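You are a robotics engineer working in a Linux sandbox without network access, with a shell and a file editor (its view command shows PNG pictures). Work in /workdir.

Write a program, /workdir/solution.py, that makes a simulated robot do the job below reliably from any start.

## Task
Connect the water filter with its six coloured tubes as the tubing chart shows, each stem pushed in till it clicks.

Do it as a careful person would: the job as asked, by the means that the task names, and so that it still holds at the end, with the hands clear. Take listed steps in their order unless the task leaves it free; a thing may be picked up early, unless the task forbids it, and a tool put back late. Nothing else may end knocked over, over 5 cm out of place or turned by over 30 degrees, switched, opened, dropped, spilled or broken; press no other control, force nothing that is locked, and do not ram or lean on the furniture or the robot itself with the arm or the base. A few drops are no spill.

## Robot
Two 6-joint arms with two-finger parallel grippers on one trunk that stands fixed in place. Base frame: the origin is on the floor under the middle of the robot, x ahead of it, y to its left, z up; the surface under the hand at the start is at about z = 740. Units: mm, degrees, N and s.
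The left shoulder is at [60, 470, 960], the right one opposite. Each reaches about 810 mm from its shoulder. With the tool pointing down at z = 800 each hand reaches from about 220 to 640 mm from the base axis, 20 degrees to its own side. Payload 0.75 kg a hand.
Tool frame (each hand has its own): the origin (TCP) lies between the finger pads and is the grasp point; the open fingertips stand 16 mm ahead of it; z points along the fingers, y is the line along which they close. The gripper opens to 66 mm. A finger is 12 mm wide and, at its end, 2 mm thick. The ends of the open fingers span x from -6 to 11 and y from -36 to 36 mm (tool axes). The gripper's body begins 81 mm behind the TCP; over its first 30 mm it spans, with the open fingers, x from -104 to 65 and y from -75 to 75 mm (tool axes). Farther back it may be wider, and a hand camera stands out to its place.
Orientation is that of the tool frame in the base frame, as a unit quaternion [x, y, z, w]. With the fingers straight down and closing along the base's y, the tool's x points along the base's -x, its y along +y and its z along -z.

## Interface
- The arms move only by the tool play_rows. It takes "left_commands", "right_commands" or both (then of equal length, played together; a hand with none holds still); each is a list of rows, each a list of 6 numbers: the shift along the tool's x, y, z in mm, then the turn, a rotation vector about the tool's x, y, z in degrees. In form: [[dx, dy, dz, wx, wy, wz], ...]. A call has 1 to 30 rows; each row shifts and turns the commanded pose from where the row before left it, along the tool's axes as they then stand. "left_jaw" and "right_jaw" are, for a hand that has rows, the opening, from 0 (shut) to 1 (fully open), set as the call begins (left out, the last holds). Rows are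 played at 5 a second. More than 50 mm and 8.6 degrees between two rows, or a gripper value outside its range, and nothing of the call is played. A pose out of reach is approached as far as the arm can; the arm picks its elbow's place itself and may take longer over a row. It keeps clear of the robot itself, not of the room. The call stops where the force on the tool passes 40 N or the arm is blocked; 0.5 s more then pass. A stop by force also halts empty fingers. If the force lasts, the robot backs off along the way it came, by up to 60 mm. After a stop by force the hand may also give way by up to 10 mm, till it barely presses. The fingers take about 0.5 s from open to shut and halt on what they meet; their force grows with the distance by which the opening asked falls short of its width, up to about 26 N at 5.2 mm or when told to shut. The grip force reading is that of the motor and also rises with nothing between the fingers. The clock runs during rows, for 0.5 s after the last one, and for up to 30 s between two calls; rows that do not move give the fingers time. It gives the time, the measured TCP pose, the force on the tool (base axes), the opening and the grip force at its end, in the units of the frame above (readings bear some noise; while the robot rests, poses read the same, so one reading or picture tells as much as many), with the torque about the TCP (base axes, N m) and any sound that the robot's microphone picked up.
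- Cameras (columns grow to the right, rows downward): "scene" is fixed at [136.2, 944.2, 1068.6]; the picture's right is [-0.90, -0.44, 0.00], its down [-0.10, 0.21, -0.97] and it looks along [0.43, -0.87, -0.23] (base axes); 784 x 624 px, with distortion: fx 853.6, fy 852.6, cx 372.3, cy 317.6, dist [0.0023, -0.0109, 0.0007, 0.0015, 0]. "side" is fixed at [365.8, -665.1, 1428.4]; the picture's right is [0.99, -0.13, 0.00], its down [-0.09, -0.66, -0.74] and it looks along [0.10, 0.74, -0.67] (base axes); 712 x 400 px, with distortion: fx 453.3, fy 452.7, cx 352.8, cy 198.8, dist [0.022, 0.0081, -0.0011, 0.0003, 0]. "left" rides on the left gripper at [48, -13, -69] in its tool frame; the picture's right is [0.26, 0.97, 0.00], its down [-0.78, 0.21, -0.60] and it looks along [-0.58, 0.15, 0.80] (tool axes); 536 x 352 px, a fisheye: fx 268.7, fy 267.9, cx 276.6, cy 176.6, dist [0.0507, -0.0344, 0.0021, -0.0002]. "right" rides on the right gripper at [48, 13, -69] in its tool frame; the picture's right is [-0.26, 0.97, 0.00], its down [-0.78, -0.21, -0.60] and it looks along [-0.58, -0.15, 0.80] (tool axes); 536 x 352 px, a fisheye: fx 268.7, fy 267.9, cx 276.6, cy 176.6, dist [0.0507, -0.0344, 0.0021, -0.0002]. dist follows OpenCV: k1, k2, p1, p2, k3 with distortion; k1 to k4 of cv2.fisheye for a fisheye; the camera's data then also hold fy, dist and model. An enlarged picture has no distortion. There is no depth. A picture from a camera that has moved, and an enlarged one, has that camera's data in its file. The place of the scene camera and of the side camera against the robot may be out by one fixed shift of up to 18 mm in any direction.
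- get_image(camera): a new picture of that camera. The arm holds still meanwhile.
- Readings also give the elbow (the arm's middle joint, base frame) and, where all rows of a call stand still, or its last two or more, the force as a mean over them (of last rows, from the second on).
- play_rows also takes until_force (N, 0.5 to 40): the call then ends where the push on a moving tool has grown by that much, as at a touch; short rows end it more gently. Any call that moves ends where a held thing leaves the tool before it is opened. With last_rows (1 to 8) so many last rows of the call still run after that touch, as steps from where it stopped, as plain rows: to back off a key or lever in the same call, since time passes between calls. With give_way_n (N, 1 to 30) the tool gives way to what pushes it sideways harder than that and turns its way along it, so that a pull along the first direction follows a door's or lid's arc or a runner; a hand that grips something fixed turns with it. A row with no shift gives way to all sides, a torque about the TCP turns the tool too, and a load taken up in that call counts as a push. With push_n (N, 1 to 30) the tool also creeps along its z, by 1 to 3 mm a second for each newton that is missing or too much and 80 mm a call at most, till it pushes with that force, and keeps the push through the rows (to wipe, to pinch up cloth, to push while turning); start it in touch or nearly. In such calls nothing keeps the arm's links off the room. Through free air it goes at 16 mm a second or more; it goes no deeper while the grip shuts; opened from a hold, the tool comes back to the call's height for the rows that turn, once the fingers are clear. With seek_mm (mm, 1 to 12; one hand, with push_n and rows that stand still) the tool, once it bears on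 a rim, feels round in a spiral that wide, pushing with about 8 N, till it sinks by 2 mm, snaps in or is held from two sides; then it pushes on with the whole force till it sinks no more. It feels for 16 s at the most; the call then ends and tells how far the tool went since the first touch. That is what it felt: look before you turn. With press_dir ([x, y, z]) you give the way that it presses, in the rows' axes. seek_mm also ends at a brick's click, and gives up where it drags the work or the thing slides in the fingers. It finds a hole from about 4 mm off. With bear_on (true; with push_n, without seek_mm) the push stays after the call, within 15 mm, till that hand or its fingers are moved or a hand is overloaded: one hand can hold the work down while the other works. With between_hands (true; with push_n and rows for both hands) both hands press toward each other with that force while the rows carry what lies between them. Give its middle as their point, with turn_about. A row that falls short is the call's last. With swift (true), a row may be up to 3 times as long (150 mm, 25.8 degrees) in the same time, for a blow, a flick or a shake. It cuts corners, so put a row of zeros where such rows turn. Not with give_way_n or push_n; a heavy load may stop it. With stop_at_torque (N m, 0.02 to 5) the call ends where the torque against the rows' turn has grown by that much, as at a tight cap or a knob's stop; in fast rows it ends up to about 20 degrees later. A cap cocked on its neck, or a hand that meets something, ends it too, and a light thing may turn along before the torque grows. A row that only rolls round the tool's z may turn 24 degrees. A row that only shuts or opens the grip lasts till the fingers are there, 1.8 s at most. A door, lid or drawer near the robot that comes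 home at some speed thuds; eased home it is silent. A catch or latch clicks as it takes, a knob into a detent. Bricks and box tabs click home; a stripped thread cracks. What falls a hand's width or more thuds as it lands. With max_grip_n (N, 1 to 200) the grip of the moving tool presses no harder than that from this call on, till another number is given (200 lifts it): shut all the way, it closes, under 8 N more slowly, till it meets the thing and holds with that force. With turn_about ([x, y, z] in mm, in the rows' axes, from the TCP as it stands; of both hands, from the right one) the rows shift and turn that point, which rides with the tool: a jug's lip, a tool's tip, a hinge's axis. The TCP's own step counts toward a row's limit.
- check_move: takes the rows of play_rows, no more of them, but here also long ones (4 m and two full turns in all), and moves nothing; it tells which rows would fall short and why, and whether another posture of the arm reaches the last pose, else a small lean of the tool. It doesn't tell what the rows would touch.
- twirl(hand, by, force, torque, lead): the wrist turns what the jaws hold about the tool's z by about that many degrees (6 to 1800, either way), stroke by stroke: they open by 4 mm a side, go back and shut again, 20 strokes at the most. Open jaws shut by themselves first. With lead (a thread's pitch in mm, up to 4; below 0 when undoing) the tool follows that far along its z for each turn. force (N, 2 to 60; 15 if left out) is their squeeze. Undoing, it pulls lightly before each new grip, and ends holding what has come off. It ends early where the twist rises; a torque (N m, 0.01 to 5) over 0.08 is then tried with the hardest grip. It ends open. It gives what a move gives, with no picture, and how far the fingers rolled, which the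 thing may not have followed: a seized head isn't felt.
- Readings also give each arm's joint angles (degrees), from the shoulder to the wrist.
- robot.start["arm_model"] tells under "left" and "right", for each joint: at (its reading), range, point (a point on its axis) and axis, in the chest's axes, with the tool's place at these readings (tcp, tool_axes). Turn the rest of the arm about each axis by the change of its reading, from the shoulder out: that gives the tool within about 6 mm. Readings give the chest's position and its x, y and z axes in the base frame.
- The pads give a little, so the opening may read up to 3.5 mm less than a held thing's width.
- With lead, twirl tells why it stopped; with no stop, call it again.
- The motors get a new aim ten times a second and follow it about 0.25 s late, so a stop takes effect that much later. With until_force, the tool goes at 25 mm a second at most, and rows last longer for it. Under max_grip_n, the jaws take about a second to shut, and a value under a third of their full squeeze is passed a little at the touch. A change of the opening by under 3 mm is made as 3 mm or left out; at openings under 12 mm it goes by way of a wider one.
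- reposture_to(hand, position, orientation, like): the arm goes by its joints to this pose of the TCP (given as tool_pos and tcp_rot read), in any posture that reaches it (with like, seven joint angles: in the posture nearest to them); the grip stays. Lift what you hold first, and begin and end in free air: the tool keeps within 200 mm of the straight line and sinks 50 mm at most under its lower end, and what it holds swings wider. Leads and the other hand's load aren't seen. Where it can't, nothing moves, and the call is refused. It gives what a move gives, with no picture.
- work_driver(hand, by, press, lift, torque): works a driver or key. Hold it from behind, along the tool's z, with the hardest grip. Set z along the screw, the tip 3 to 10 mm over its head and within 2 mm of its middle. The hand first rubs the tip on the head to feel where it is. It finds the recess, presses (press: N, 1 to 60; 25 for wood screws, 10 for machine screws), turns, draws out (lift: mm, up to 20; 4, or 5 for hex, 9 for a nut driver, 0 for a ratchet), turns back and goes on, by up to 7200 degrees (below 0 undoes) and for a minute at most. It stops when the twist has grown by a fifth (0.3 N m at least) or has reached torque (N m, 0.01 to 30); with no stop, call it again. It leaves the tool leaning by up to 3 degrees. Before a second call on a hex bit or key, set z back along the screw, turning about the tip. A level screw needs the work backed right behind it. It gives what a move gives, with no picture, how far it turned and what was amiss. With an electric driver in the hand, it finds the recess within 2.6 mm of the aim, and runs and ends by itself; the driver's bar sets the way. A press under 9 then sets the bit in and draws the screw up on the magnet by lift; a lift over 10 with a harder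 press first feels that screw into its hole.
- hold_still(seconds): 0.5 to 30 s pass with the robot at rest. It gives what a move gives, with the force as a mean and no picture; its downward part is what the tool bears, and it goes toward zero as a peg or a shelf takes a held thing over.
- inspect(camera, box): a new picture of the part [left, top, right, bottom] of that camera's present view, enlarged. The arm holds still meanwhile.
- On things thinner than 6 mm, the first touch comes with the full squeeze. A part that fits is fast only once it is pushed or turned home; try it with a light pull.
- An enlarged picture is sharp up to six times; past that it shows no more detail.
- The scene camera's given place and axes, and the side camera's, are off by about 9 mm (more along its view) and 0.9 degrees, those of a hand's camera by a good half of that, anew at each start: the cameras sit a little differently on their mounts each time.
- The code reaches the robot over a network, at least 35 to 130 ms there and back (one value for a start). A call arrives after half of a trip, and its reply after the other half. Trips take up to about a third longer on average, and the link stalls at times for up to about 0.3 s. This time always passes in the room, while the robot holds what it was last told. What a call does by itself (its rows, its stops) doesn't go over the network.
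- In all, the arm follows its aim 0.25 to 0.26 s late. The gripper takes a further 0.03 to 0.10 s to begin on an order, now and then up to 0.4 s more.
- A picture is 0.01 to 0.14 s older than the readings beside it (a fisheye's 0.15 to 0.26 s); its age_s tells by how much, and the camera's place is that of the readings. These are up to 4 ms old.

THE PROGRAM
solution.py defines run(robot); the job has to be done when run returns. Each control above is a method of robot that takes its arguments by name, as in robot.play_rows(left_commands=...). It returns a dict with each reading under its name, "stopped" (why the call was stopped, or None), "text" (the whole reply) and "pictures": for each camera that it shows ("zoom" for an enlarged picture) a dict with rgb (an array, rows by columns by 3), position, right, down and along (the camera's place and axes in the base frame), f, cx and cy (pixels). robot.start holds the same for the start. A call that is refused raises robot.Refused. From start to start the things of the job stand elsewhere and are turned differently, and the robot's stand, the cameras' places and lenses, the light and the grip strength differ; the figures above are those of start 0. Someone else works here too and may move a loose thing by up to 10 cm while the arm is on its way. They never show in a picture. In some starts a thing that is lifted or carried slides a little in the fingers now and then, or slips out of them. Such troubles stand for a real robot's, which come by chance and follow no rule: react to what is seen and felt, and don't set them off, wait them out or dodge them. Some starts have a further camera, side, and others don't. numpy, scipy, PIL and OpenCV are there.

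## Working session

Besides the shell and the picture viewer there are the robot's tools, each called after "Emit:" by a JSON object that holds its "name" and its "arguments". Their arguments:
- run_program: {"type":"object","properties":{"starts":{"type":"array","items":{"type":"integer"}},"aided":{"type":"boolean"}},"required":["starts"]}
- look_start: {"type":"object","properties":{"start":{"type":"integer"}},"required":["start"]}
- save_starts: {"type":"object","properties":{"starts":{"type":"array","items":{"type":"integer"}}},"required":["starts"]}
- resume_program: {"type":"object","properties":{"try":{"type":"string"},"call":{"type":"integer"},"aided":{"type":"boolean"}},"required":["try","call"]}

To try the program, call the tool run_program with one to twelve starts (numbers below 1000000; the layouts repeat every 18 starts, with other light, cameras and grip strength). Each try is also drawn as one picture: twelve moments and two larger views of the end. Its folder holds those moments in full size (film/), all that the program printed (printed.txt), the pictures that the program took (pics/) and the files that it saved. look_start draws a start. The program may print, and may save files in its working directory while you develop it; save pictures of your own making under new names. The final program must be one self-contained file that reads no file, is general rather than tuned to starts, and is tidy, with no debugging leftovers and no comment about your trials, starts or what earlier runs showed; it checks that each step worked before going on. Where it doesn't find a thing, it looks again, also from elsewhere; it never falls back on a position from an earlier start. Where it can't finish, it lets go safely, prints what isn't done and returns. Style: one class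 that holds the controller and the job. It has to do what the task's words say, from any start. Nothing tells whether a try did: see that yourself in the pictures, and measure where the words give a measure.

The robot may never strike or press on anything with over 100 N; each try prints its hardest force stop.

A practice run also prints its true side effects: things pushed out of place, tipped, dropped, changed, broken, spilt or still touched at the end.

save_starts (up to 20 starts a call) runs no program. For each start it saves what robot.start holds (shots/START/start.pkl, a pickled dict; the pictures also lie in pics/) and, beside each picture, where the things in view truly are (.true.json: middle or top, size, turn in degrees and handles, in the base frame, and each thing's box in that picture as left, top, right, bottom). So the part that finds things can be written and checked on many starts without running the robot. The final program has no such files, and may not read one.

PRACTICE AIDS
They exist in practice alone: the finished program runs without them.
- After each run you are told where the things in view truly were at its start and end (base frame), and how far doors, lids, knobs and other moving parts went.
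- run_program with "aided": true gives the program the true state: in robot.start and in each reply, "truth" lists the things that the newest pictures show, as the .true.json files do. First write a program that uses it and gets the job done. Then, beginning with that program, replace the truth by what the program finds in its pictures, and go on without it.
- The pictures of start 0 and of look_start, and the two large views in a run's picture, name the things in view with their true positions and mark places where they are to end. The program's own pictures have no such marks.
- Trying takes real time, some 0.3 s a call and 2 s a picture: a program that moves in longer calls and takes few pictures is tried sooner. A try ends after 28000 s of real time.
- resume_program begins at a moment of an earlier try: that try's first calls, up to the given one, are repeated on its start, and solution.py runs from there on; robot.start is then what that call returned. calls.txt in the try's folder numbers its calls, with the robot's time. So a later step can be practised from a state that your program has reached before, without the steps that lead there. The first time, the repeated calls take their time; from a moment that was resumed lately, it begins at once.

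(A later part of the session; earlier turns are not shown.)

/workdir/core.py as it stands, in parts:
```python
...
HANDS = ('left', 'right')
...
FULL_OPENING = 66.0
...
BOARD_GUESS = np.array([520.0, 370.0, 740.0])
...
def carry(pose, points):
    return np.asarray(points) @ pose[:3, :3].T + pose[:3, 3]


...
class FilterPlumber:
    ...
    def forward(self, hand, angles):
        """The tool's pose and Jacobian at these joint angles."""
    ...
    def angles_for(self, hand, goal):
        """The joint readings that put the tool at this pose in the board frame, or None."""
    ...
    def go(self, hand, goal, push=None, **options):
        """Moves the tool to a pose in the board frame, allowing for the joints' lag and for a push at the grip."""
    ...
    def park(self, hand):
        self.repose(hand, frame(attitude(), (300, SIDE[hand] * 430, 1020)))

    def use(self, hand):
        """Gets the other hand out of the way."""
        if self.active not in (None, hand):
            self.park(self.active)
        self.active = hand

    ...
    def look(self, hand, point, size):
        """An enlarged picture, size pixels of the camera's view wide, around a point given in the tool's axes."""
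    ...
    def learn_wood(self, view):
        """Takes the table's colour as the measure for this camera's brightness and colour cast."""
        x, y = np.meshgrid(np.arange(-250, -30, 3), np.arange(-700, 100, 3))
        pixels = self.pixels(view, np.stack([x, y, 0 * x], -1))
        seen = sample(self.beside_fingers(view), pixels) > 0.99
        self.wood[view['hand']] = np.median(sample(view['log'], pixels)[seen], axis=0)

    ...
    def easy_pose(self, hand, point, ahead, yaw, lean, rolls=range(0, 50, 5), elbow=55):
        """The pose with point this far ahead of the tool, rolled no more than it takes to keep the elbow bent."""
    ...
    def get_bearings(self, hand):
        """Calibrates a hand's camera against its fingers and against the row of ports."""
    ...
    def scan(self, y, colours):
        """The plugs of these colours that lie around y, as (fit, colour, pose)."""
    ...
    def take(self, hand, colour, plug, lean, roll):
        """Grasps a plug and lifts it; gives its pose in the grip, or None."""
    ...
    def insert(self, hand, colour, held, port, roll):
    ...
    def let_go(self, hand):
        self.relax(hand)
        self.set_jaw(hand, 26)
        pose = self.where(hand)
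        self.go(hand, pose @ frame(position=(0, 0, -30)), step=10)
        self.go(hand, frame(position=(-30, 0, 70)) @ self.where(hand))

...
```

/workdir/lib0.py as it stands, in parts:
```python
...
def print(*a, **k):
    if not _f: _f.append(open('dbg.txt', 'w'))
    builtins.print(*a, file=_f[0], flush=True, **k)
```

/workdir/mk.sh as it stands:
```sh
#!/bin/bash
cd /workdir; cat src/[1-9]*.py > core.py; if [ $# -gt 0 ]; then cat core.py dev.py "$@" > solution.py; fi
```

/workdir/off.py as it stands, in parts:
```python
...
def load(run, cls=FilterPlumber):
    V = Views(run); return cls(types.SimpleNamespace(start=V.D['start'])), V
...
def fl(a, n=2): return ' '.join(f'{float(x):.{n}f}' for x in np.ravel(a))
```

```bash
cd /workdir; cat src/5job.py src/9run.py; cat dev.py e4.py off.py show.py
```

```text
    # ---------------------------------------------------------------- getting to know the scene

    def easy_pose(self, hand, point, ahead, yaw, lean, rolls=range(0, 50, 5), elbow=55):
        """The pose with point this far ahead of the tool, rolled no more than it takes to keep the elbow bent."""
        for roll in rolls:
            rotation = attitude(yaw, lean, -SIDE[hand] * roll)
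            pose = frame(rotation, point - rotation @ ahead)
            angles = self.angles_for(hand, pose)
            if angles is not None and np.degrees(angles[2]) >= elbow:
                return pose
        return None

    def get_bearings(self, hand):
        """Calibrates a hand's camera against its fingers and against the row of ports."""
        side = SIDE[hand]
        self.use(hand)
        for x, y in ((300, 330), (280, 200), (330, 450)):
            views = []
            for opening in (30, FULL_OPENING):
                self.play(hand, frame(attitude(), (x - opening, side * y, 940)), opening, least=4)
                views.append(self.look(hand, (0, 0, 12), 160 + 2 * opening))
            if self.find_fingers(hand, views) > 0.3:
                break
        else:
            return False
        for x, y, z in ((330, 100, 920), (360, 180, 900), (300, 30, 950), (330, 260, 920)):
            self.play(hand, frame(attitude(0, 42), (x, side * y, z)))
            if self.find_board([self.look(hand, (-20, aside, 200), 230) for aside in (-190, 0, 190)]):
                break
        else:
            return False
        own = [port for port in range(len(PORTS)) if side * (PORTS[port, 1] + BOARD_GUESS[1] + self.calibration[hand][1]) > -60]
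        near, far = own[::side][0], own[::side][-1]
        for port, ahead, yaw, lean in ((far, 150, 20, 30), (far, 80, 0, 20), (own[len(own) // 2], 110, -25, 10),
                                       (own[len(own) // 2], 160, 15, 40), (near, 150, -30, 20), (near, 80, 0, 15)):
            point = np.array([-0.45 * ahead, 0, ahead])
            pose = self.easy_pose(hand, PORTS[port], point, -side * yaw, lean)
            if pose is not None and self.go(hand, pose):
                self.sight_ports(self.look(hand, point, 260), 14)
        return True

    def scan(self, y, colours):
        """The plugs of these colours that lie around y, as (fit, colour, pose)."""
        hand = 'left' if y + BOARD_GUESS[1] + self.calibration['left'][1] > 0 else 'right'
        self.use(hand)
        point = np.array([-15, 0, 260])
        self.go(hand, self.easy_pose(hand, np.array([-110, y, 0]), point, 0, 20), opening=FULL_OPENING)
        view = self.look(hand, point, 250)
        if hand not in self.wood:
            self.learn_wood(view)
        found = []
        for colour in colours:
            for rough in self.spot_plugs(view, colour):
                plug, fit = self.fit_plug([view], [self.camera(view)], colour, rough, np.array([3, 3, 1, 0.2, 0.05]))
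                if fit > 0.5:
                    found.append((fit, colour, plug))
        return found

    # ---------------------------------------------------------------- taking a plug

    def plan(self, plug, port):
        """The hand and lean that suit both the grasp and the push best, as (cost, hand, lean, grasp, push)."""
        plans = []
        for hand in HANDS:
            for lean in (10, 15, 20, 25, 30):
                grasp = self.easy_pose(hand, plug[:3], GRIP_POINT, np.degrees(plug[3]), lean, range(0, 30, 5), 45)
                push = self.easy_pose(hand, PORTS[port] - [BODY_END, 0, 0], GRIP_POINT, 0, lean, elbow=55)
                if grasp is not None and push is not None:
                    rolls = np.degrees(np.arcsin([abs(grasp[2, 1]), abs(push[2, 1])]))
                    wrist = np.degrees(min(self.angles_for(hand, pose)[4] for pose in (grasp, push)))
                    cost = abs(lean - 15) + 1.5 * rolls[0] + 0.5 * rolls[1] + 2 * max(0, 30 - wrist)
                    plans.append((cost, hand, lean, rolls[0], rolls[1]))
        return min(plans, default=None)

    def grasp_pose(self, hand, plug, lean, roll, above=0.0):
        rotation = attitude(np.degrees(plug[3]), lean, -SIDE[hand] * roll)
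        return frame(rotation, plug[:3] + [0, 0, above] - rotation @ GRIP_POINT)

    def take(self, hand, colour, plug, lean, roll):
        """Grasps a plug and lifts it; gives its pose in the grip, or None."""
        self.use(hand)
        self.go(hand, self.grasp_pose(hand, plug, lean, roll, 130), opening=44)
        views = []
        for above, size, spread in ((65, 170, [5, 5, 2, 0.15, 0.05]), (25, 170, [2, 2, 2, 0.05, 0.05])):
            self.go(hand, self.grasp_pose(hand, plug, lean, roll, above))
            views.append(self.look(hand, carry(np.linalg.inv(self.where(hand)), plug[:3]), size))
            plug, fit = self.fit_plug(views, [self.camera(view) for view in views], colour, plug, np.array(spread))
            if fit < 0.4:
                return None
        grasp = self.grasp_pose(hand, plug, lean, roll)
        for above in (18, 12, 6, 0):
            self.go(hand, self.grasp_pose(hand, plug, lean, roll, above), opening=26, least=1)
        self.set_jaw(hand, 0)
        grip = np.linalg.inv(self.where(hand) @ FLIP)
        axis = grip[:3, :3] @ heading(*plug[3:])
        held = np.r_[carry(grip, plug[:3]) * [1, 0, 1], 0, np.arcsin(axis[2])]
        self.go(hand, frame(position=(-25, 0, 70)) @ grasp, step=15)
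        return self.see_held(hand, colour, held, [2, 0.4, 1.5, 0.02, 0.08])[0]

    def see_held(self, hand, colour, held, spread):
        """The held plug's pose in the grip (None if it isn't there), and the picture that shows it."""
        view = self.look(hand, carry(FLIP, held[:3] + 10 * heading(*held[3:])), 130)
        held, fit = self.fit_plug([view], [FLIP @ self.mount[hand]], colour, held, np.array(spread), held=True)
        return (held if fit > 0.3 and 11 < self.reading[hand + '_gripper_width'] < 16.5 else None), view

    # ---------------------------------------------------------------- plugging in

    @staticmethod
    def tip(held):
        """The stem's tip in the tool's axes."""
        return carry(FLIP, held[:3] + STEM_END * heading(*held[3:]))

    def push_pose(self, hand, held, place, roll):
        """The tool's pose with the stem along the ports' axis and its tip at place."""
        rotation = Rotation.from_euler('XYZ', [np.radians(-SIDE[hand] * roll), held[4], -held[3]]).as_matrix()
        rotation = rotation @ FLIP[:3, :3]
        return frame(rotation, place - rotation @ self.tip(held))

    def see_hole(self, view, port, reach):
        rings = self.find_rings(view, PORTS[port], (reach, reach), 0.2)
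        return rings[0][1] if rings and rings[0][0] > 0.22 else None

    def tip_at(self, hand, held):
        return carry(self.where(hand), self.tip(held))

    def insert(self, hand, colour, held, port, roll):
        hole = PORTS[port]
        self.go(hand, self.push_pose(hand, held, hole + [-50, 0, 45], roll), step=15)
        self.go(hand, self.push_pose(hand, held, hole + [-36, 0, 3], roll), step=10)
        self.clicked = False
        for attempt, offset in enumerate(self.offsets()):
            for gap in (28, 21, 15, 9, 4, -1, -5)[1 if attempt else 0:]:
                self.go(hand, self.push_pose(hand, held, hole + [-gap, *offset], roll), least=1,
                        push=np.zeros(3) if gap < 0 else None)
                self.trace(hand, held, hole, gap)
                if gap in (28, 9, 15 * (attempt == 0)):
                    held, view = self.see_held(hand, colour, held, [1, 0.3, 1, 0.02, 0.08])
                    if held is None:
                        return False
                    if gap > 9:
                        self.sight_ports(view, 8, [port])
                    seen = self.see_hole(view, port, 4)
                    hole = hole if seen is None else seen
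            if self.tip_at(hand, held)[0] > 3 and self.ready(attempt):
                return self.push_home(hand, held, roll)
            self.go(hand, frame(position=(-12, 0, 0)) @ self.where(hand))
            self.go(hand, self.push_pose(hand, held, hole + [-28, 0, 0], roll))
        return False

    def push_home(self, hand, held, roll):
        start, force, trim, stalled = self.where(hand), 0.0, np.zeros(3), 0
        line = place = carry(start, GRIP_POINT)
        for _ in range(36):
            angle, sway = 2.4 * stalled, 1.6 * np.sqrt(stalled)
            finished = self.go(hand, frame(position=[place[0] - line[0] + 2, 0, 0] + trim) @ start,
                               push=np.array([force, sway * np.cos(angle), sway * np.sin(angle)]), least=1, rest=3)
            before, place = place, carry(self.where(hand), GRIP_POINT)
            self.trace(hand, held, None, force, place - line)
            if self.clicked or not finished:
                break
            force = max(0.0, force + 1.5 * (1.6 - (place - before)[0]))
            if force > 17:
                force, stalled = 17, stalled + 1
            trim = np.clip(trim + 0.5 * (line - place) * [0, 1, 1], -3, 3)
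        return self.clicked

    def let_go(self, hand):
        self.relax(hand)
        self.set_jaw(hand, 26)
        pose = self.where(hand)
        self.go(hand, pose @ frame(position=(0, 0, -30)), step=10)
        self.go(hand, frame(position=(-30, 0, 70)) @ self.where(hand))

    def work(self):
        for hand in HANDS:
            self.park(hand)
        for hand in HANDS:
            if not self.get_bearings(hand):
                print('Nothing is connected: the ports were not found.')
                return
        for colour, ports in CHART.items():
            for attempt in range(len(ports) + 1):
                free = [port for port in ports if port not in self.seated]
                if not free:
                    break
                found = []
                centre = PORTS[list(ports), 1].mean() + (150 if colour in ('blue', 'white') and len(free) == 2 else 0)
                for y in centre + np.array([0, 150, -150, 300]):
                    found += self.scan(y, [colour])
                    found = [a for a in found if not any(b[0] > a[0] and np.linalg.norm(a[2][:2] - b[2][:2]) < 10 for b in found)]
                    if len(found) >= len(free):
                        break
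                if not found:
                    break
                found = sorted(sorted(found, key=lambda a: -a[0])[:len(free)], key=lambda a: -a[2][1])
                plans = [(self.plan(plug, port), plug, port) for (_, _, plug), port in zip(found, free)]
                plans = [plan for plan in plans if plan[0] is not None]
                if not plans:
                    break
                (_, hand, lean, grasp_roll, push_roll), plug, port = min(plans, key=lambda plan: plan[0])
                held = self.take(hand, colour, plug, lean, grasp_roll)
                if held is not None and self.insert(hand, colour, held, port, push_roll):
                    self.seated.add(port)
                self.let_go(hand)
        self.park(self.active)


def run(robot):
    FilterPlumber(robot).work()

# ======== development harness ========
import pickle, builtins, time, traceback, sys
def fl(a, n=1): return ' '.join(f'{float(x):.{n}f}' for x in np.ravel(a))
np.set_printoptions(precision=2, suppress=True, linewidth=220)
_log = []
def dbg(*a, **k):
    if not _log: _log.append(open('dbg.txt', 'w'))
    builtins.print(*a, file=_log[0], flush=True, **k)
class Proxy:
    def __init__(s, robot):
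        s.robot = robot; s.start = robot.start; s.Refused = robot.Refused; s.n = 0; s.calls = []; s.truth = robot.start.get('truth')
    def __getattr__(s, name):
        f = getattr(s.robot, name)
        def g(**k):
            r = f(**k); s.n += 1
            if r.get('truth'): s.truth = r['truth']
            s.calls.append((name, k, {a: b for a, b in r.items() if a != 'pictures'}))
            return r
        return g
class Dev(FilterPlumber):
    def __init__(s, robot):
        s.views = []; s.moves = []
        super().__init__(robot)
    def look(s, hand, *a):
        v = super().look(hand, *a); v['n'] = s.robot.n; v['tag'] = sys._getframe(1).f_code.co_name; v['truth'] = s.robot.truth; v['i'] = len(s.views)
        v['cal'] = s.calibration[hand].copy(); v['mount'] = s.mount[hand].copy(); v['wood'] = s.wood.get(hand)
        s.views.append({k: x for k, x in v.items() if k in ('f','cx','cy','hand','read','opening','jacobian','n','tag','truth','i','cal','mount','wood')})
        return v
    def fit_plug(s, views, cameras, colour, start, spread, held=False):
        p, f = super().fit_plug(views, cameras, colour, start, spread, held)
        s.views[views[-1]['i']].setdefault('fits', []).append(dict(camera=cameras[-1], colour=colour, start=start, spread=spread, held=held, plug=p, fit=f))
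        if views[-1]['tag'] != 'scan' or f > .45: dbg(f"  v{views[-1]['i']} {'held' if held else views[-1]['tag']} {colour} {fl(p[:3])} {fl(np.degrees(p[3:]))} fit {f:.2f}" + (f' tip {fl(s.tip(p))} w {views[-1]["opening"]}' if held else ''))
        return p, f
    def see_hole(s, view, port, reach):
        r = super().see_hole(view, port, reach); s.views[view['i']]['hole'] = r
        dbg('    hole', None if r is None else fl(r - PORTS[port])); s.hole = PORTS[port] if r is None else r
        return r
    def find_fingers(s, h, v):
        m = s.mount[h][:3, 3].copy(); q = super().find_fingers(h, v); dbg('fingers', h, f'{q:.2f}', fl(s.mount[h][:3, 3] - m)); return q
    def get_bearings(s, h):
        r = super().get_bearings(h)
        if r:
            m = s.calibrate(h); c = s.calibration[h]; dbg('cal', h, len(m), f'{np.median(m):.2f} {m.max():.2f}', fl(c[:3] + BOARD_GUESS), '|', fl(np.degrees(c[3:10])), '|', fl(c[10:13]), fl(np.degrees(c[13:])))
        return r
    def plan(s, plug, port):
        r = super().plan(plug, port); dbg(' plan', port, r and (fl(r[0]), r[1], fl(r[2:]))); return r
    def take(s, h, colour, plug, *a):
        dbg('TAKE', h, colour, fl(plug[:3]), fl(a), 'call', s.robot.n); return super().take(h, colour, plug, *a)
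    def insert(s, h, colour, held, port, roll):
        dbg('INSERT', h, colour, port, 'call', s.robot.n); s.hole = PORTS[port]; r = super().insert(h, colour, held, port, roll); dbg('RESULT', colour, port, r, 'call', s.robot.n); return r
    def trace(s, h, held, hole, gap, off=None):
        t = s.tip_at(h, held) - s.hole
        if off is not None: dbg(f'      push {gap:.0f} tip {fl(t)} grip {fl(off)} lag {fl(s.lag(h)[0])} F {fl(s.reading.get(h + "_mean force", s.reading[h + "_force"]), 0)}', 'CLICK' * s.clicked)
        elif gap < 5: dbg(f'     gap {gap} tip {fl(t)} F {fl(s.reading[h + "_force"], 0)}')
    def play(s, h, goal, *a, **k):
        q0 = s.inverse(h, s.read_pose(h)); c0 = s.inverse(h, s.aim[h]); r = super().play(h, goal, *a, **k); who = sys._getframe(1).f_code.co_name
        s.moves.append((h, who, q0, c0, s.inverse(h, s.read_pose(h)), s.inverse(h, goal), r, s.robot.n, s.reading[h + '_force'], s.reading[h + '_gripper_width']))
        if not r: dbg('   STOP', s.robot.n, s.reading['stopped'])
        return r
    def lag(s, h):
        a = s.inverse(h, s.read_pose(h)); b = s.inverse(h, s.aim[h])
        return np.degrees(a - b), np.degrees(a)
    def save(s):
        st = dict(s.robot.start); st['pictures'] = {k: {a: b for a, b in p.items() if a != 'rgb'} for k, p in st['pictures'].items()}
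        pickle.dump(dict(start=st, views=s.views, calls=s.robot.calls, moves=s.moves), open('D.pkl', 'wb'))
def run(robot):
    d = Exp(Proxy(robot))
    try: d.work()
    except Exception: dbg(traceback.format_exc()); builtins.print('EXC', traceback.format_exc()[-300:])
    d.save(); builtins.print('seated', len(d.seated), 'missing', sorted(set(range(11)) - set(d.seated)))
CHART = {'yellow': (10,), 'black': (8,), 'green': (4,), 'white': (3,), 'red': (0,)}
class Exp(Dev):
    def offsets(s): return [(0, 0), (0, .7), (0, -.7), (0, 0), (0, 1.4), (0, -1.4)]
    def ready(s, attempt): return True
    def push_home(s, h, held, roll):
        r = super().push_home(h, held, roll); s.relax(h); s.see_held(h, s.colour, held, [1, .3, 1, .02, .1]); s.truths(); return True
    def insert(s, h, colour, held, port, roll): s.colour = colour; return super().insert(h, colour, held, port, roll)
    def truths(s): dbg('   truth', [(x['centre'], x['yaw'], x['tilt']) for x in s.robot.truth or [] if x['name'] == s.colour + ' stem plug' and x['centre'][2] > 770])
import pickle, glob, os, time, numpy as np, cv2, types
from core import *
from mont import mont
np.set_printoptions(precision=2, suppress=True, linewidth=220)
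class Views:
    def __init__(s, run):
        s.D = pickle.load(open(run + '/D.pkl', 'rb')); s.files = [f for f in sorted(glob.glob(run + '/pics/*.png'), key=lambda f: int(os.path.basename(f).split('_')[0])) if not os.path.basename(f).startswith('000')]
        s.meta = s.D['views']
    def __len__(s): return len(s.meta)
    def __getitem__(s, i):
        v = dict(s.meta[i]); v['rgb'] = cv2.imread(s.files[i])[..., ::-1].copy(); v['log'] = np.log(v['rgb'].astype(np.float32) + 8); v['light'] = v['log'].mean(2); v['i'] = i
        return v
    def where(s, **k): return [i for i, m in enumerate(s.meta) if all(m.get(a) == b for a, b in k.items())]
def load(run, cls=FilterPlumber):
    V = Views(run); return cls(types.SimpleNamespace(start=V.D['start'])), V
def dots(im, uv, c=(0, 255, 0), r=1):
    for p in np.reshape(uv, (-1, 2)):
        if np.isfinite(p).all() and abs(p).max() < 5000: cv2.circle(im, (int(round(p[0] * 8)), int(round(p[1] * 8))), int(r * 8), c, -1, cv2.LINE_AA, 3)
    return im
def bgr(v): return v['rgb'][..., ::-1].copy()
def fl(a, n=2): return ' '.join(f'{float(x):.{n}f}' for x in np.ravel(a))
# show.py run cols width view...
from off import *
import sys
run, cols, w = sys.argv[1], int(sys.argv[2]), int(sys.argv[3]); j, V = load(run if '/' in run else glob.glob('runs/' + run + '*')[0]); ims = []
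for a in sys.argv[4:]:
    v = V[int(a)]; im = bgr(v); h = v['hand']; j.calibration[h] = v['cal']; j.mount[h] = v['mount']
    for f in v.get('fits', []):
        cam = f['camera']; dots(im, project(v, carry(np.linalg.inv(cam), np.concatenate(j.plug_outline(f['plug'][None], cam[:3, 3], 0), 1))), (255, 0, 255) if f['fit'] > .45 or f['held'] else (255, 255, 0), 1)
    if v.get('hole') is not None:
        t = np.linspace(0, 6.28, 40)
        for r in (8.5, 4): dots(im, j.pixels(v, v['hole'] + r * np.c_[0 * t, np.cos(t), np.sin(t)]))
    cv2.putText(im, f"{a} {v['tag']} " + ' '.join(f"{f['fit']:.2f}" for f in v.get('fits', [])[:5]), (5, 20), 0, .6, (0, 255, 255), 2); ims.append(im)
mont(ims, cols=cols, w=w)
```

View /workdir/start0/pics/000_side.png

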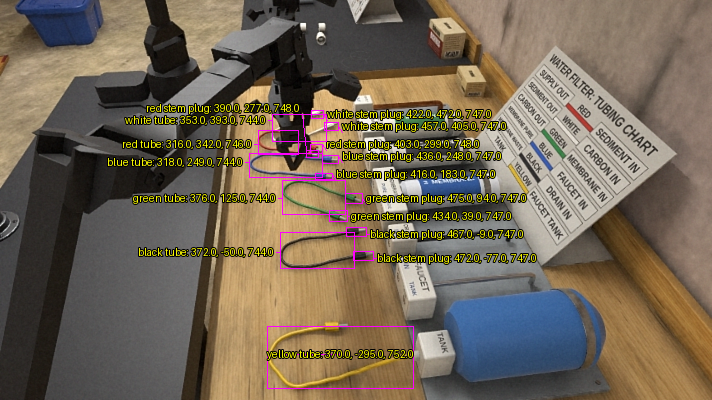

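```bash
cd /workdir; cat mont.py; cat runs/020_start0/dbg.txt | head -70; ls runs/020_start0 runs/020_start0/film; ls runs/012_start100; tail -3 runs/020_start0/calls.txt
```

```text
import sys,cv2,numpy as np,os
def mont(files,out='/workdir/v/m.png',cols=3,w=536,h=None):
    ims=[]
    for f in files:
        im=cv2.imread(f) if isinstance(f,str) else f
        s=w/im.shape[1]; im=cv2.resize(im,None,fx=s,fy=s,interpolation=cv2.INTER_AREA if s<1 else cv2.INTER_CUBIC)
        if isinstance(f,str): cv2.putText(im,os.path.basename(f)[:-4],(5,15),0,0.5,(0,255,255),1)
        ims.append(im)
    rows=[]
    for i in range(0,len(ims),cols):
        r=ims[i:i+cols]; H=max(a.shape[0] for a in r)
        row=np.zeros((H,w*cols,3),np.uint8)
        for j,a in enumerate(r): row[:a.shape[0],j*w:j*w+min(w,a.shape[1])]=a[:,:w]
        rows.append(row)
    cv2.imwrite(out,np.vstack(rows))
if __name__=='__main__':
    mont(sys.argv[3:],cols=int(sys.argv[1]),w=int(sys.argv[2]))
fingers left 0.73 -0.1 -2.5 -6.9
cal left 29 0.12 0.50 520.1 420.0 740.4 | 0.0 -0.0 0.0 0.2 -0.1 -0.3 0.1 | 4.2 -0.5 -0.6 0.0 0.4 3.2
fingers right 0.75 3.0 -2.5 -0.8
cal right 30 0.21 0.65 518.7 421.7 743.1 | 0.0 0.0 -0.3 -0.2 -0.4 0.6 0.4 | 2.9 -0.5 -0.1 0.6 0.5 -4.4
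  v22 scan yellow -129.6 -652.8 7.6 -2.5 -0.4 fit 0.84
 plan 10 ('5.1', 'right', '10.0 0.0 0.0')
TAKE right yellow -129.6 -652.8 7.6 10.0 0.0 call 45
  v23 take yellow -128.8 -652.6 7.7 -2.8 -0.3 fit 0.78
  v24 take yellow -128.6 -652.8 7.1 -2.9 -0.3 fit 0.71
  v25 held yellow -0.5 -0.1 -10.7 -0.3 -10.7 fit 0.56 tip -27.0 -0.2 15.9 w 13.7
INSERT right yellow 10 call 57
  v26 held yellow -0.4 -0.1 -11.0 -0.2 -10.1 fit 0.45 tip -27.2 -0.2 15.9 w 13.7
    hole 0.0 -0.1 0.0
  v27 held yellow -0.2 -0.1 -11.4 -0.2 -9.6 fit 0.47 tip -27.4 -0.2 16.0 w 13.7
    hole 0.0 -0.0 0.3
  v28 held yellow -0.1 -0.1 -11.5 -0.1 -9.5 fit 0.48 tip -27.5 -0.1 16.1 w 13.7
    hole 0.0 -0.3 -0.1
     gap 4 tip -3.6 0.1 0.2 F -11 -6 2
     gap -1 tip 1.2 -0.0 0.3 F -12 -7 2
     gap -5 tip 4.5 0.1 -0.1 F -14 -7 2
      push 0 tip 4.9 0.2 0.2 grip 0.4 0.1 0.3 lag 0.3 0.0 1.2 -0.1 -0.3 0.6 F -15 -7 3 
      push 2 tip 5.9 0.2 0.1 grip 1.4 -0.0 0.4 lag 0.3 0.4 0.8 0.2 0.4 0.2 F -17 -8 3 
      push 3 tip 7.8 0.5 -0.2 grip 3.3 0.3 0.1 lag 0.4 0.5 0.6 0.4 0.5 0.2 F -14 -5 4 
      push 2 tip 8.0 0.5 -0.3 grip 3.5 0.3 0.0 lag 0.4 0.3 1.0 0.4 0.3 0.3 F -13 -5 4 
      push 4 tip 10.3 0.3 -0.2 grip 5.8 0.1 0.1 lag 0.5 0.7 0.7 0.6 0.7 -0.0 F -19 -8 2 
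      push 3 tip 10.6 0.3 -0.3 grip 6.1 0.1 0.1 lag 0.5 0.3 1.1 0.4 0.4 0.2 F -19 -8 4 
      push 5 tip 11.1 0.3 -0.3 grip 6.7 0.1 0.2 lag 0.7 0.6 0.9 0.6 1.0 0.1 F -23 -9 3 
      push 7 tip 11.6 0.4 -0.3 grip 7.2 0.3 0.1 lag 0.9 0.7 1.1 0.6 1.0 0.4 F -19 -5 5 
      push 8 tip 11.6 0.4 -0.3 grip 7.2 0.3 0.1 lag 1.1 0.7 1.4 0.7 1.1 0.5 F -25 -8 3 
      push 11 tip 12.0 0.4 -0.3 grip 7.5 0.3 0.1 lag 1.4 0.9 1.5 0.9 1.3 0.4 F -26 -7 3 
      push 13 tip 12.5 0.4 -0.1 grip 8.0 0.3 0.3 lag 1.6 0.9 1.7 0.9 1.3 0.6 F -27 -6 3 
      push 14 tip 13.1 0.4 -0.2 grip 8.7 0.2 0.2 lag 1.7 1.1 1.6 1.3 1.8 0.1 F -35 -10 2 
      push 16 tip 16.5 0.1 0.1 grip 12.0 -0.1 0.4 lag 1.6 1.4 1.3 1.4 1.8 -0.2 F -31 -7 1 CLICK
  v29 held yellow -0.2 -0.2 -11.0 0.0 -6.2 fit 0.23 tip -27.6 -0.2 14.1 w 13.7
   truth []
RESULT yellow 10 True call 84
  v30 scan black -56.3 -498.3 7.1 4.5 -4.0 fit 0.64
  v30 scan black -61.3 -430.5 7.3 5.8 -2.3 fit 0.64
 plan 8 ('0.0', 'right', '15.0 0.0 0.0')
TAKE right black -61.3 -430.5 7.3 15.0 0.0 call 90
  v31 take black -60.6 -430.6 6.0 4.2 0.7 fit 0.70
  v32 take black -60.9 -430.5 6.9 4.2 -0.0 fit 0.65
  v33 held black 1.1 -0.2 -11.7 0.0 -15.3 fit 0.46 tip -28.1 -0.2 19.1 w 13.7
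INSERT right black 8 call 102
  v34 held black 1.1 -0.3 -11.8 0.2 -15.1 fit 0.47 tip -28.1 -0.2 19.1 w 13.7
    hole 0.0 -0.1 0.1
  v35 held black 1.1 -0.2 -11.8 0.1 -15.2 fit 0.50 tip -28.1 -0.2 19.1 w 13.7
    hole 0.0 -0.1 0.1
  v36 held black 0.9 -0.2 -11.5 -0.0 -15.9 fit 0.50 tip -27.8 -0.2 19.2 w 13.7
    hole 0.0 -0.1 0.3
     gap 4 tip -4.1 -0.0 0.1 F -12 -13 3
     gap -1 tip 1.1 -0.1 -0.4 F -14 -13 1
     gap -5 tip 4.8 -0.2 -0.8 F -14 -14 2
      push 0 tip 5.7 -0.1 -0.9 grip 1.0 0.2 -0.1 lag 0.2 0.4 0.7 0.4 0.1 0.1 F -16 -14 3 
      push 1 tip 6.2 -0.1 -0.8 grip 1.4 0.0 0.0 lag 0.4 0.3 0.9 0.5 0.1 -0.1 F -14 -12 3 
      push 3 tip 8.4 -0.1 -0.9 grip 3.6 0.0 -0.1 lag 0.5 0.6 0.7 0.6 0.3 -0.2 F -17 -14 3 
      push 2 tip 9.5 -0.1 -1.0 grip 4.7 0.0 -0.2 lag 0.5 0.4 0.9 0.5 0.1 0.1 F -17 -14 3 
      push 3 tip 10.8 0.1 -0.9 grip 6.0 0.2 -0.1 lag 0.5 0.6 0.7 0.7 0.3 -0.2 F -17 -13 2 
      push 3 tip 11.2 0.1 -1.0 grip 6.4 0.3 -0.1 lag 0.7 0.5 0.8 0.8 0.4 0.1 F -15 -10 3 
      push 5 tip 11.5 -0.0 -0.9 grip 6.7 0.1 0.0 lag 0.9 0.6 1.0 1.0 0.5 -0.1 F -22 -15 2 
      push 7 tip 11.8 -0.0 -0.8 grip 7.0 0.1 0.0 lag 1.3 0.6 1.2 1.1 0.5 0.1 F -19 -9 2 
      push 9 tip 12.4 0.1 -0.7 grip 7.6 0.3 0.1 lag 1.6 0.8 1.1 1.3 0.7 0.2 F -21 -10 2 
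      push 10 tip 12.8 0.1 -0.6 grip 8.1 0.3 0.1 lag 1.9 0.8 1.4 1.3 0.6 0.2 F -26 -13 1 
      push 12 tip 16.0 -0.0 -0.7 grip 11.2 -0.1 0.0 lag 1.9 1.0 1.2 1.6 0.5 -0.5 F -23 -9 0 CLICK
  v37 held black 1.6 0.1 -10.7 0.7 -7.8 fit 0.22 tip -29.3 0.4 14.5 w 13.7
   truth [([516.0, -85.0, 785.0], -90.0, 91)]
RESULT black 8 True call 127
  v38 scan green -92.6 -377.4 7.4 -36.7 -2.1 fit 0.86
  v38 scan green -51.5 -323.0 7.3 -35.9 -1.9 fit 0.84
 plan 4 ('0.0', 'left', '15.0 0.0 0.0')
runs/020_start0:
D.pkl
calls.txt
dbg.txt
film
film.png
pics
printed.txt
solution.py

runs/020_start0/film:
00_0s.png
01_23s.png
02_39s.png
03_61s.png
04_84s.png
05_101s.png
06_128s.png
07_152s.png
08_189s.png
09_238s.png
10_281s.png
11_340s.png
D.pkl
calls.txt
dbg.txt
film
film.png
pics
printed.txt
solution.py
270 336.5 s play_rows
271 337.9 s play_rows
272 339.5 s reposture_to
```

```bash
cd /workdir; ls runs/020_start7/film; python3 -c "
from off import *
j,V=load('runs/020_start7'); print([(i,m['tag'],m['hand'][0]) for i,m in enumerate(V.meta) if m['tag'] in('scan',)])
j,V=load('runs/020_start0'); print([(i,m['tag'],m['hand'][0]) for i,m in enumerate(V.meta) if m['tag'] in('scan',)])
"; python3 mont.py 2 760 runs/020_start0/film/11_340s.png runs/020_start7/film/$(ls runs/020_start7/film | tail -1)
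```

```text
00_0s.png
01_20s.png
02_39s.png
03_66s.png
04_83s.png
05_100s.png
06_119s.png
07_142s.png
08_167s.png
09_207s.png
10_245s.png
11_285s.png
[(22, 'scan', 'r'), (31, 'scan', 'r'), (32, 'scan', 'l'), (33, 'scan', 'r'), (34, 'scan', 'l'), (35, 'scan', 'l'), (43, 'scan', 'l'), (47, 'scan', 'l'), (51, 'scan', 'l')]
[(22, 'scan', 'r'), (30, 'scan', 'r'), (38, 'scan', 'l'), (46, 'scan', 'l'), (55, 'scan', 'l')]
```

View /workdir/runs/020_start0/film.png

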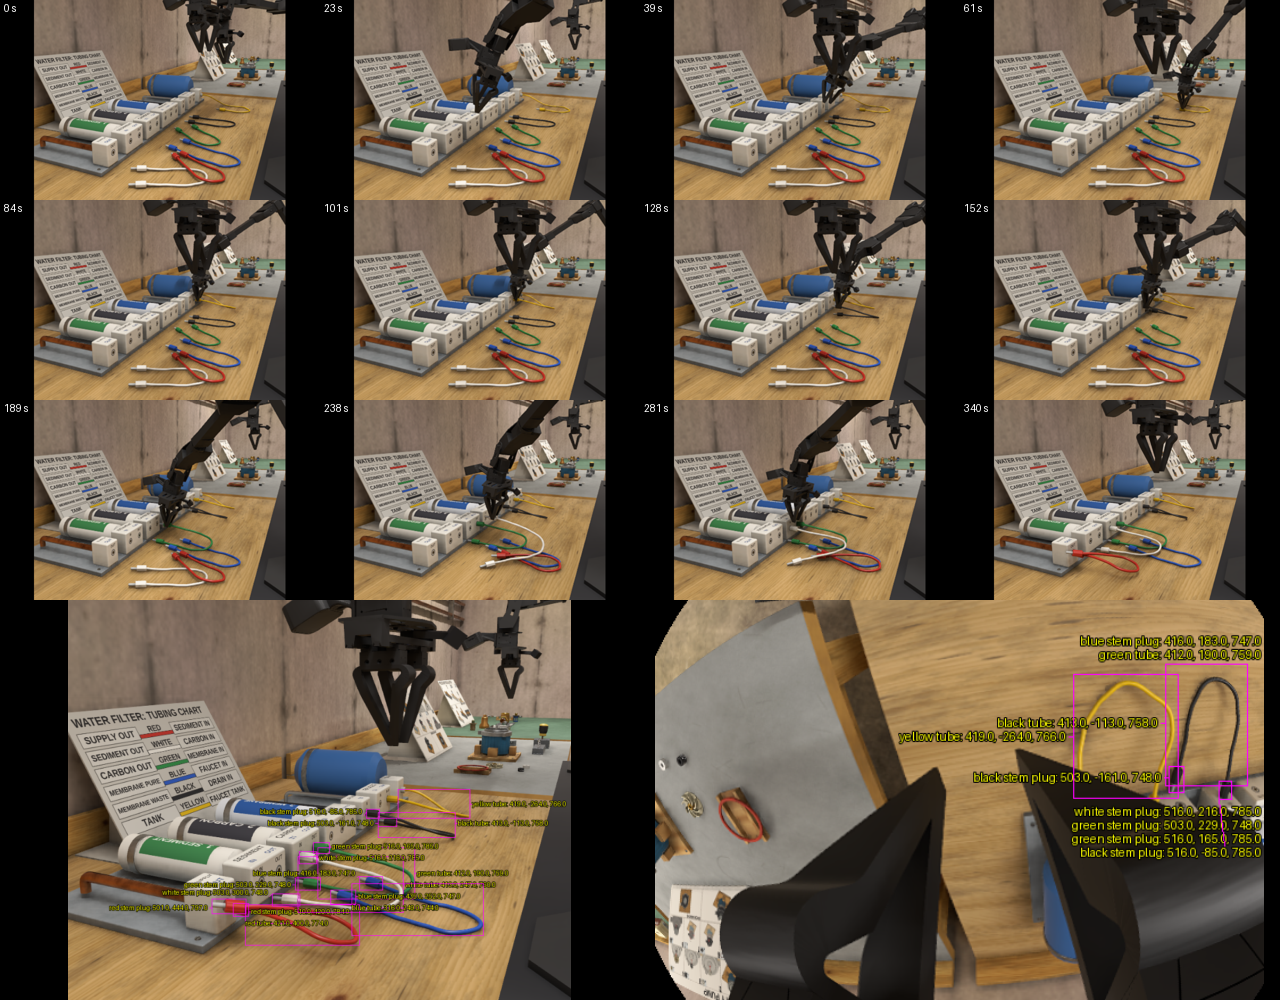

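```bash
cd /workdir
cat > t16.py <<'E'
from off import *
j,V=load('runs/020_start0')
for h in HANDS: print(h, j.arm[h]['point'], np.degrees(j.arm[h]['range']).T, j.arm[h]['tool'][:3,3])
h='left'; w=np.linalg.inv(j.arm[h]['tool']); print(carry(w,j.arm[h]['point']))
for e in (20,30,45,55,70,90,120,140):
    a=np.array([0,.6,np.radians(e),0,1,0]); p,J=j.forward(h,a); print(e,np.linalg.norm(p[:3,3]-200*p[:3,2]-j.arm[h]['point'][1]))
t=time.time()
for face,sup in ((471,270),(571,470),(571,320)):
    for h in HANDS: j.calibration[h][:3]=[face-520,sup-370,0]
    for y in range(100,-800,-170):
        h='left' if y+sup>0 else 'right'
        pt=np.array([-68,0,366.])
        p=j.easy_pose(h,np.array([-130,y,0]),pt,0,5,elbow=35)
        if p is None: print(face,sup,y,h,None); continue
        print(face,sup,y,h,'roll',fl(np.degrees(np.arcsin(p[2,1])),0),'cam',fl((p@j.mount[h])[:3,3],0),'tcp base',fl(p[:3,3]+[face,sup,740],0),fl(np.degrees(j.angles_for(h,p)),0))
t=time.time(); j.angles_for(h,p); print(time.time()-t)
E
python3 t16.py
```

```text
left [[  59.81  470.12  911.9 ]
 [  59.81  470.12  959.9 ]
 [ 119.93  420.35 1255.6 ]
 [ 273.88  293.01 1246.9 ]
 [ 350.81  229.34 1242.5 ]
 [ 349.81  229.94 1137.8 ]] [[-175. -104.    2. -175. -105. -175.]
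 [ 175.   70.  178.  175.  126.  175.]] [ 348.91  230.64 1042.8 ]
right [[  60.19 -469.88  911.8 ]
 [  60.19 -469.88  959.9 ]
 [ 186.51 -281.43 1165.1 ]
 [ 297.65 -115.78 1179.1 ]
 [ 353.21  -32.86 1186.1 ]
 [ 352.31  -34.16 1081.4 ]] [[-175. -104.    2. -175. -105. -175.]
 [ 175.   70.  178.  175.  126.  175.]] [351.71 -35.26 986.4 ]
[[ 287.85  238.68  135.05]
 [ 288.28  239.     87.05]
 [ 230.81  191.16 -209.5 ]
 [  76.82   63.73 -203.01]
 [  -0.12    0.02 -199.71]
 [  -0.05   -0.07  -95.01]]
20 603.7962787857819
30 597.4879849016327
45 579.5248666339354
55 562.0152904920725
70 527.7827356527513
90 468.21816449855805
120 352.8906191015579
140 262.09736231615784
471 270 100 left roll 0 cam -283 88 422 tcp base 241 370 1099 31 -31 111 -3 95 31
471 270 -70 left roll 0 cam -283 -82 422 tcp base 241 200 1099 59 -8 92 -4 94 58
471 270 -240 left roll 0 cam -283 -252 422 tcp base 241 30 1099 70 26 46 -5 107 68
471 270 -410 right roll 0 cam -284 -397 424 tcp base 241 -140 1099 64 2 80 -4 95 63
471 270 -580 right roll 0 cam -284 -567 424 tcp base 241 -310 1099 44 -24 107 -3 94 44
471 270 -750 right roll 0 cam -284 -737 424 tcp base 241 -480 1099 -4 -36 115 0 97 -4
571 470 100 left roll 0 cam -283 88 422 tcp base 341 570 1099 -21 -14 98 2 92 -21
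571 470 -70 left roll 0 cam -283 -82 422 tcp base 341 400 1099 15 -16 100 -1 92 15
571 470 -240 left roll 0 cam -283 -252 422 tcp base 341 230 1099 42 -0 83 -3 94 42
571 470 -410 left roll -5 cam -283 -385 422 tcp base 341 91 1097 54 20 56 -1 97 54
571 470 -580 right roll 0 cam -284 -567 424 tcp base 341 -110 1099 54 19 56 -4 101 53
571 470 -750 right roll 0 cam -284 -737 424 tcp base 341 -280 1099 36 -6 90 -3 92 35
571 320 100 left roll 0 cam -283 88 422 tcp base 341 420 1099 11 -17 100 -1 92 11
571 320 -70 left roll 0 cam -283 -82 422 tcp base 341 250 1099 40 -3 86 -3 93 39
571 320 -240 left roll 0 cam -283 -252 422 tcp base 341 80 1099 56 26 45 -4 106 55
571 320 -410 right roll 0 cam -284 -397 424 tcp base 341 -90 1099 55 24 49 -4 104 54
571 320 -580 right roll 0 cam -284 -567 424 tcp base 341 -260 1099 38 -4 87 -3 93 38
571 320 -750 right roll 0 cam -284 -737 424 tcp base 341 -430 1099 9 -17 101 -1 92 8
0.0049211978912353516
```

```bash
cd /workdir; cat > e7.py <<'E'
class Exp(Dev):
    def station(s, y):
        hand = 'left' if y + BOARD_GUESS[1] + s.calibration['left'][1] > 0 else 'right'
        s.use(hand)
        point = np.array([-68, 0, 366])
        s.go(hand, s.easy_pose(hand, np.array([-130, y, 0]), point, 0, 5, elbow=45), opening=FULL_OPENING)
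        view = s.look(hand, point, 290)
        if hand not in s.wood: s.learn_wood(view)
        return view
    def offsets(s): return [(0, 0), (0, .7), (0, -.7), (0, 0), (0, 1.4), (0, -1.4)]
    def ready(s, attempt): return True
    def work(s):
        for hand in HANDS: s.park(hand)
        for hand in HANDS: s.get_bearings(hand)
        for y in range(-750, 101, 170): s.station(y)
        for colour, port, y in (('blue', 6, -200), ('white', 2, 0), ('green', 4, -350)):
            found = sorted(s.scan(y, [colour]), key=lambda a: -a[0])[:2]
            if not found: continue
            plug = max(found, key=lambda a: a[2][1])[2]
            plan = s.plan(plug, port)
            if plan is None: continue
            _, hand, lean, r1, r2 = plan
            held = s.take(hand, colour, plug, max(lean, 15), r1)
            if held is not None and s.insert(hand, colour, held, port, r2): s.seated.add(port)
            s.let_go(hand)
        for y in range(-750, 101, 170): s.station(y)
        s.park(s.active)
E
./mk.sh e7.py
```

```text
(no output)
```

Emit:
{"name": "run_program", "arguments": {"starts": [2,3,4,5], "aided": true}}

```text
start 2: the program ran to its end; ended at 265 s after 201 calls; force stops 2, the hardest at 40 N; side effects: none; picture: runs/022_start2/film.png
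truly, at the start (base frame, mm): red tube middle [347.0, 108.0, 744.0]; red stem plug middle [406.0, 190.0, 747.0], turned -54.0 degrees; red stem plug middle [433.0, 156.0, 747.0], turned -43.0 degrees; white tube middle [267.0, 308.0, 744.0]; white stem plug middle [371.0, 302.0, 747.0], turned -113.0 degrees; white stem plug middle [345.0, 239.0, 747.0], turned -113.0 degrees; green tube middle [323.0, -217.0, 746.0]; green stem plug middle [411.0, -164.0, 748.0], turned -78.0 degrees; green stem plug middle [427.0, -229.0, 748.0], turned -78.0 degrees; blue tube middle [328.0, -51.0, 746.0]; blue stem plug middle [410.0, 15.0, 752.0], turned 143.0 degrees; blue stem plug middle [429.0, -2.0, 750.0], turned 105.0 degrees; black tube middle [387.0, -162.0, 744.0]; black stem plug middle [484.0, -125.0, 747.0], turned -88.0 degrees; black stem plug middle [486.0, -193.0, 747.0], turned -88.0 degrees; yellow tube middle [372.0, -437.0, 752.0]
truly, at the end (base frame, mm): red tube middle [359.0, 112.0, 744.0]; red stem plug middle [437.0, 174.0, 747.0], turned -68.0 degrees; red stem plug middle [447.0, 148.0, 747.0], turned -49.0 degrees; white tube middle [421.0, 115.0, 768.0]; white stem plug middle [517.0, 135.0, 785.0], turned -89.0 degrees; white stem plug middle [404.0, 206.0, 749.0], turned 13.0 degrees; green tube middle [376.0, -29.0, 770.0]; green stem plug middle [513.0, 15.0, 785.0], turned -91.0 degrees; green stem plug middle [372.0, -167.0, 754.0], turned -158.0 degrees; blue tube middle [395.0, -56.0, 758.0]; blue stem plug middle [516.0, -105.0, 785.0], turned 90.0 degrees; blue stem plug middle [486.0, 42.0, 748.0], turned 118.0 degrees; black tube middle [386.0, -134.0, 744.0]; black stem plug middle [486.0, -126.0, 747.0], turned -105.0 degrees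; black stem plug middle [476.0, -185.0, 747.0], turned -103.0 degrees; yellow tube middle [372.0, -437.0, 752.0]
seated 2 missing [0, 1, 3, 4, 5, 7, 8, 9, 10]

start 3: the program ran to its end; ended at 223 s after 187 calls; force stops 2, the hardest at 40 N; side effects: none; picture: runs/022_start3/film.png
truly, at the start (base frame, mm): red tube middle [404.0, 309.0, 754.0]; red stem plug middle [503.0, 295.0, 747.0], turned -115.0 degrees; red stem plug middle [475.0, 234.0, 747.0], turned -115.0 degrees; white tube middle [339.0, 310.0, 744.0]; white stem plug middle [412.0, 384.0, 747.0], turned -64.0 degrees; white stem plug middle [442.0, 323.0, 747.0], turned -64.0 degrees; green tube middle [393.0, 19.0, 744.0]; green stem plug middle [496.0, 23.0, 747.0], turned -107.0 degrees; green stem plug middle [478.0, -38.0, 747.0], turned -105.0 degrees; blue tube middle [342.0, 117.0, 746.0]; blue stem plug middle [425.0, 186.0, 750.0], turned 141.0 degrees; blue stem plug middle [447.0, 151.0, 747.0], turned 100.0 degrees; black tube middle [355.0, -134.0, 744.0]; black stem plug middle [458.0, -120.0, 747.0], turned -101.0 degrees; black stem plug middle [445.0, -187.0, 747.0], turned -101.0 degrees; yellow tube middle [435.0, -349.0, 752.0]
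truly, at the end (base frame, mm): red tube middle [457.0, 263.0, 756.0]; red stem plug middle [553.0, 303.0, 748.0], turned -85.0 degrees; red stem plug middle [553.0, 223.0, 748.0], turned -87.0 degrees; white tube middle [457.0, 217.0, 760.0]; white stem plug middle [556.0, 235.0, 784.0], turned -90.0 degrees; white stem plug middle [487.0, 296.0, 748.0], turned -11.0 degrees; green tube middle [405.0, 89.0, 744.0]; green stem plug middle [519.0, 105.0, 747.0], turned -103.0 degrees; green stem plug middle [462.0, -11.0, 747.0], turned -131.0 degrees; blue tube middle [450.0, 55.0, 769.0]; blue stem plug middle [557.0, -4.0, 785.0], turned 86.0 degrees; blue stem plug middle [557.0, 112.0, 809.0], turned 89.0 degrees; black tube middle [355.0, -134.0, 744.0]; black stem plug middle [458.0, -120.0, 747.0], turned -101.0 degrees; black stem plug middle [445.0, -187.0, 747.0], turned -101.0 degrees; yellow tube middle [435.0, -349.0, 752.0]
seated 0 missing [0, 1, 2, 3, 4, 5, 6, 7, 8, 9, 10]

start 4: the program ran to its end; ended at 244 s after 202 calls; force stops 3, the hardest at 40 N; side effects: none; picture: runs/022_start4/film.png
truly, at the start (base frame, mm): red tube middle [369.0, 299.0, 744.0]; red stem plug middle [474.0, 284.0, 747.0], turned -122.0 degrees; red stem plug middle [438.0, 226.0, 747.0], turned -122.0 degrees; white tube middle [304.0, 388.0, 744.0]; white stem plug middle [405.0, 413.0, 747.0], turned -96.0 degrees; white stem plug middle [398.0, 345.0, 747.0], turned -96.0 degrees; green tube middle [374.0, 55.0, 744.0]; green stem plug middle [478.0, 40.0, 747.0], turned -119.0 degrees; green stem plug middle [445.0, -19.0, 747.0], turned -119.0 degrees; blue tube middle [277.0, 139.0, 744.0]; blue stem plug middle [389.0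, 176.0, 747.0], turned -89.0 degrees; blue stem plug middle [391.0, 108.0, 747.0], turned -89.0 degrees; black tube middle [334.0, -210.0, 744.0]; black stem plug middle [404.0, -134.0, 747.0], turned -62.0 degrees; black stem plug middle [436.0, -194.0, 747.0], turned -62.0 degrees; yellow tube middle [381.0, -329.0, 752.0]
truly, at the end (base frame, mm): red tube middle [377.0, 283.0, 744.0]; red stem plug middle [473.0, 252.0, 747.0], turned -131.0 degrees; red stem plug middle [454.0, 226.0, 747.0], turned -114.0 degrees; white tube middle [416.0, 220.0, 765.0]; white stem plug middle [512.0, 235.0, 785.0], turned -89.0 degrees; white stem plug middle [453.0, 302.0, 749.0], turned -19.0 degrees; green tube middle [402.0, 80.0, 756.0]; green stem plug middle [514.0, 115.0, 785.0], turned -89.0 degrees; green stem plug middle [471.0, -8.0, 748.0], turned -122.0 degrees; blue tube middle [406.0, 31.0, 763.0]; blue stem plug middle [512.0, -5.0, 785.0], turned -91.0 degrees; blue stem plug middle [463.0, 134.0, 791.0], turned -30.0 degrees; black tube middle [334.0, -210.0, 744.0]; black stem plug middle [404.0, -134.0, 747.0], turned -62.0 degrees; black stem plug middle [436.0, -194.0, 747.0], turned -62.0 degrees; yellow tube middle [381.0, -329.0, 752.0]
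seated 0 missing [0, 1, 2, 3, 4, 5, 6, 7, 8, 9, 10]

start 5: the program ran to its end; ended at 256 s after 226 calls; force stops 1, the hardest at 40 N; side effects: none; picture: runs/022_start5/film.png
truly, at the start (base frame, mm): red tube middle [331.0, 371.0, 744.0]; red stem plug middle [431.0, 345.0, 747.0], turned -124.0 degrees; red stem plug middle [393.0, 288.0, 747.0], turned -124.0 degrees; white tube middle [248.0, 399.0, 745.0]; white stem plug middle [352.0, 435.0, 747.0], turned -89.0 degrees; white stem plug middle [339.0, 345.0, 748.0], turned -100.0 degrees; green tube middle [421.0, 85.0, 744.0]; green stem plug middle [524.0, 98.0, 747.0], turned -102.0 degrees; green stem plug middle [511.0, 31.0, 747.0], turned -102.0 degrees; blue tube middle [379.0, 123.0, 746.0]; blue stem plug middle [462.0, 203.0, 748.0], turned -60.0 degrees; blue stem plug middle [474.0, 179.0, 748.0], turned -45.0 degrees; black tube middle [314.0, 4.0, 744.0]; black stem plug middle [413.0, 20.0, 747.0], turned -100.0 degrees; black stem plug middle [410.0, -28.0, 747.0], turned -91.0 degrees; yellow tube middle [439.0, -278.0, 752.0]
truly, at the end (base frame, mm): red tube middle [331.0, 371.0, 744.0]; red stem plug middle [431.0, 345.0, 747.0], turned -124.0 degrees; red stem plug middle [393.0, 288.0, 747.0], turned -124.0 degrees; white tube middle [248.0, 399.0, 745.0]; white stem plug middle [352.0, 435.0, 747.0], turned -89.0 degrees; white stem plug middle [339.0, 345.0, 748.0], turned -100.0 degrees; green tube middle [436.0, 120.0, 744.0]; green stem plug middle [540.0, 139.0, 747.0], turned -99.0 degrees; green stem plug middle [526.0, 69.0, 747.0], turned -100.0 degrees; blue tube middle [451.0, 56.0, 757.0]; blue stem plug middle [561.0,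 45.0, 785.0], turned -92.0 degrees; blue stem plug middle [513.0, 147.0, 757.0], turned -29.0 degrees; black tube middle [314.0, 0.0, 744.0]; black stem plug middle [408.0, -3.0, 747.0], turned -111.0 degrees; black stem plug middle [410.0, -27.0, 747.0], turned -90.0 degrees; yellow tube middle [439.0, -278.0, 752.0]
seated 0 missing [0, 1, 2, 3, 4, 5, 6, 7, 8, 9, 10]
```

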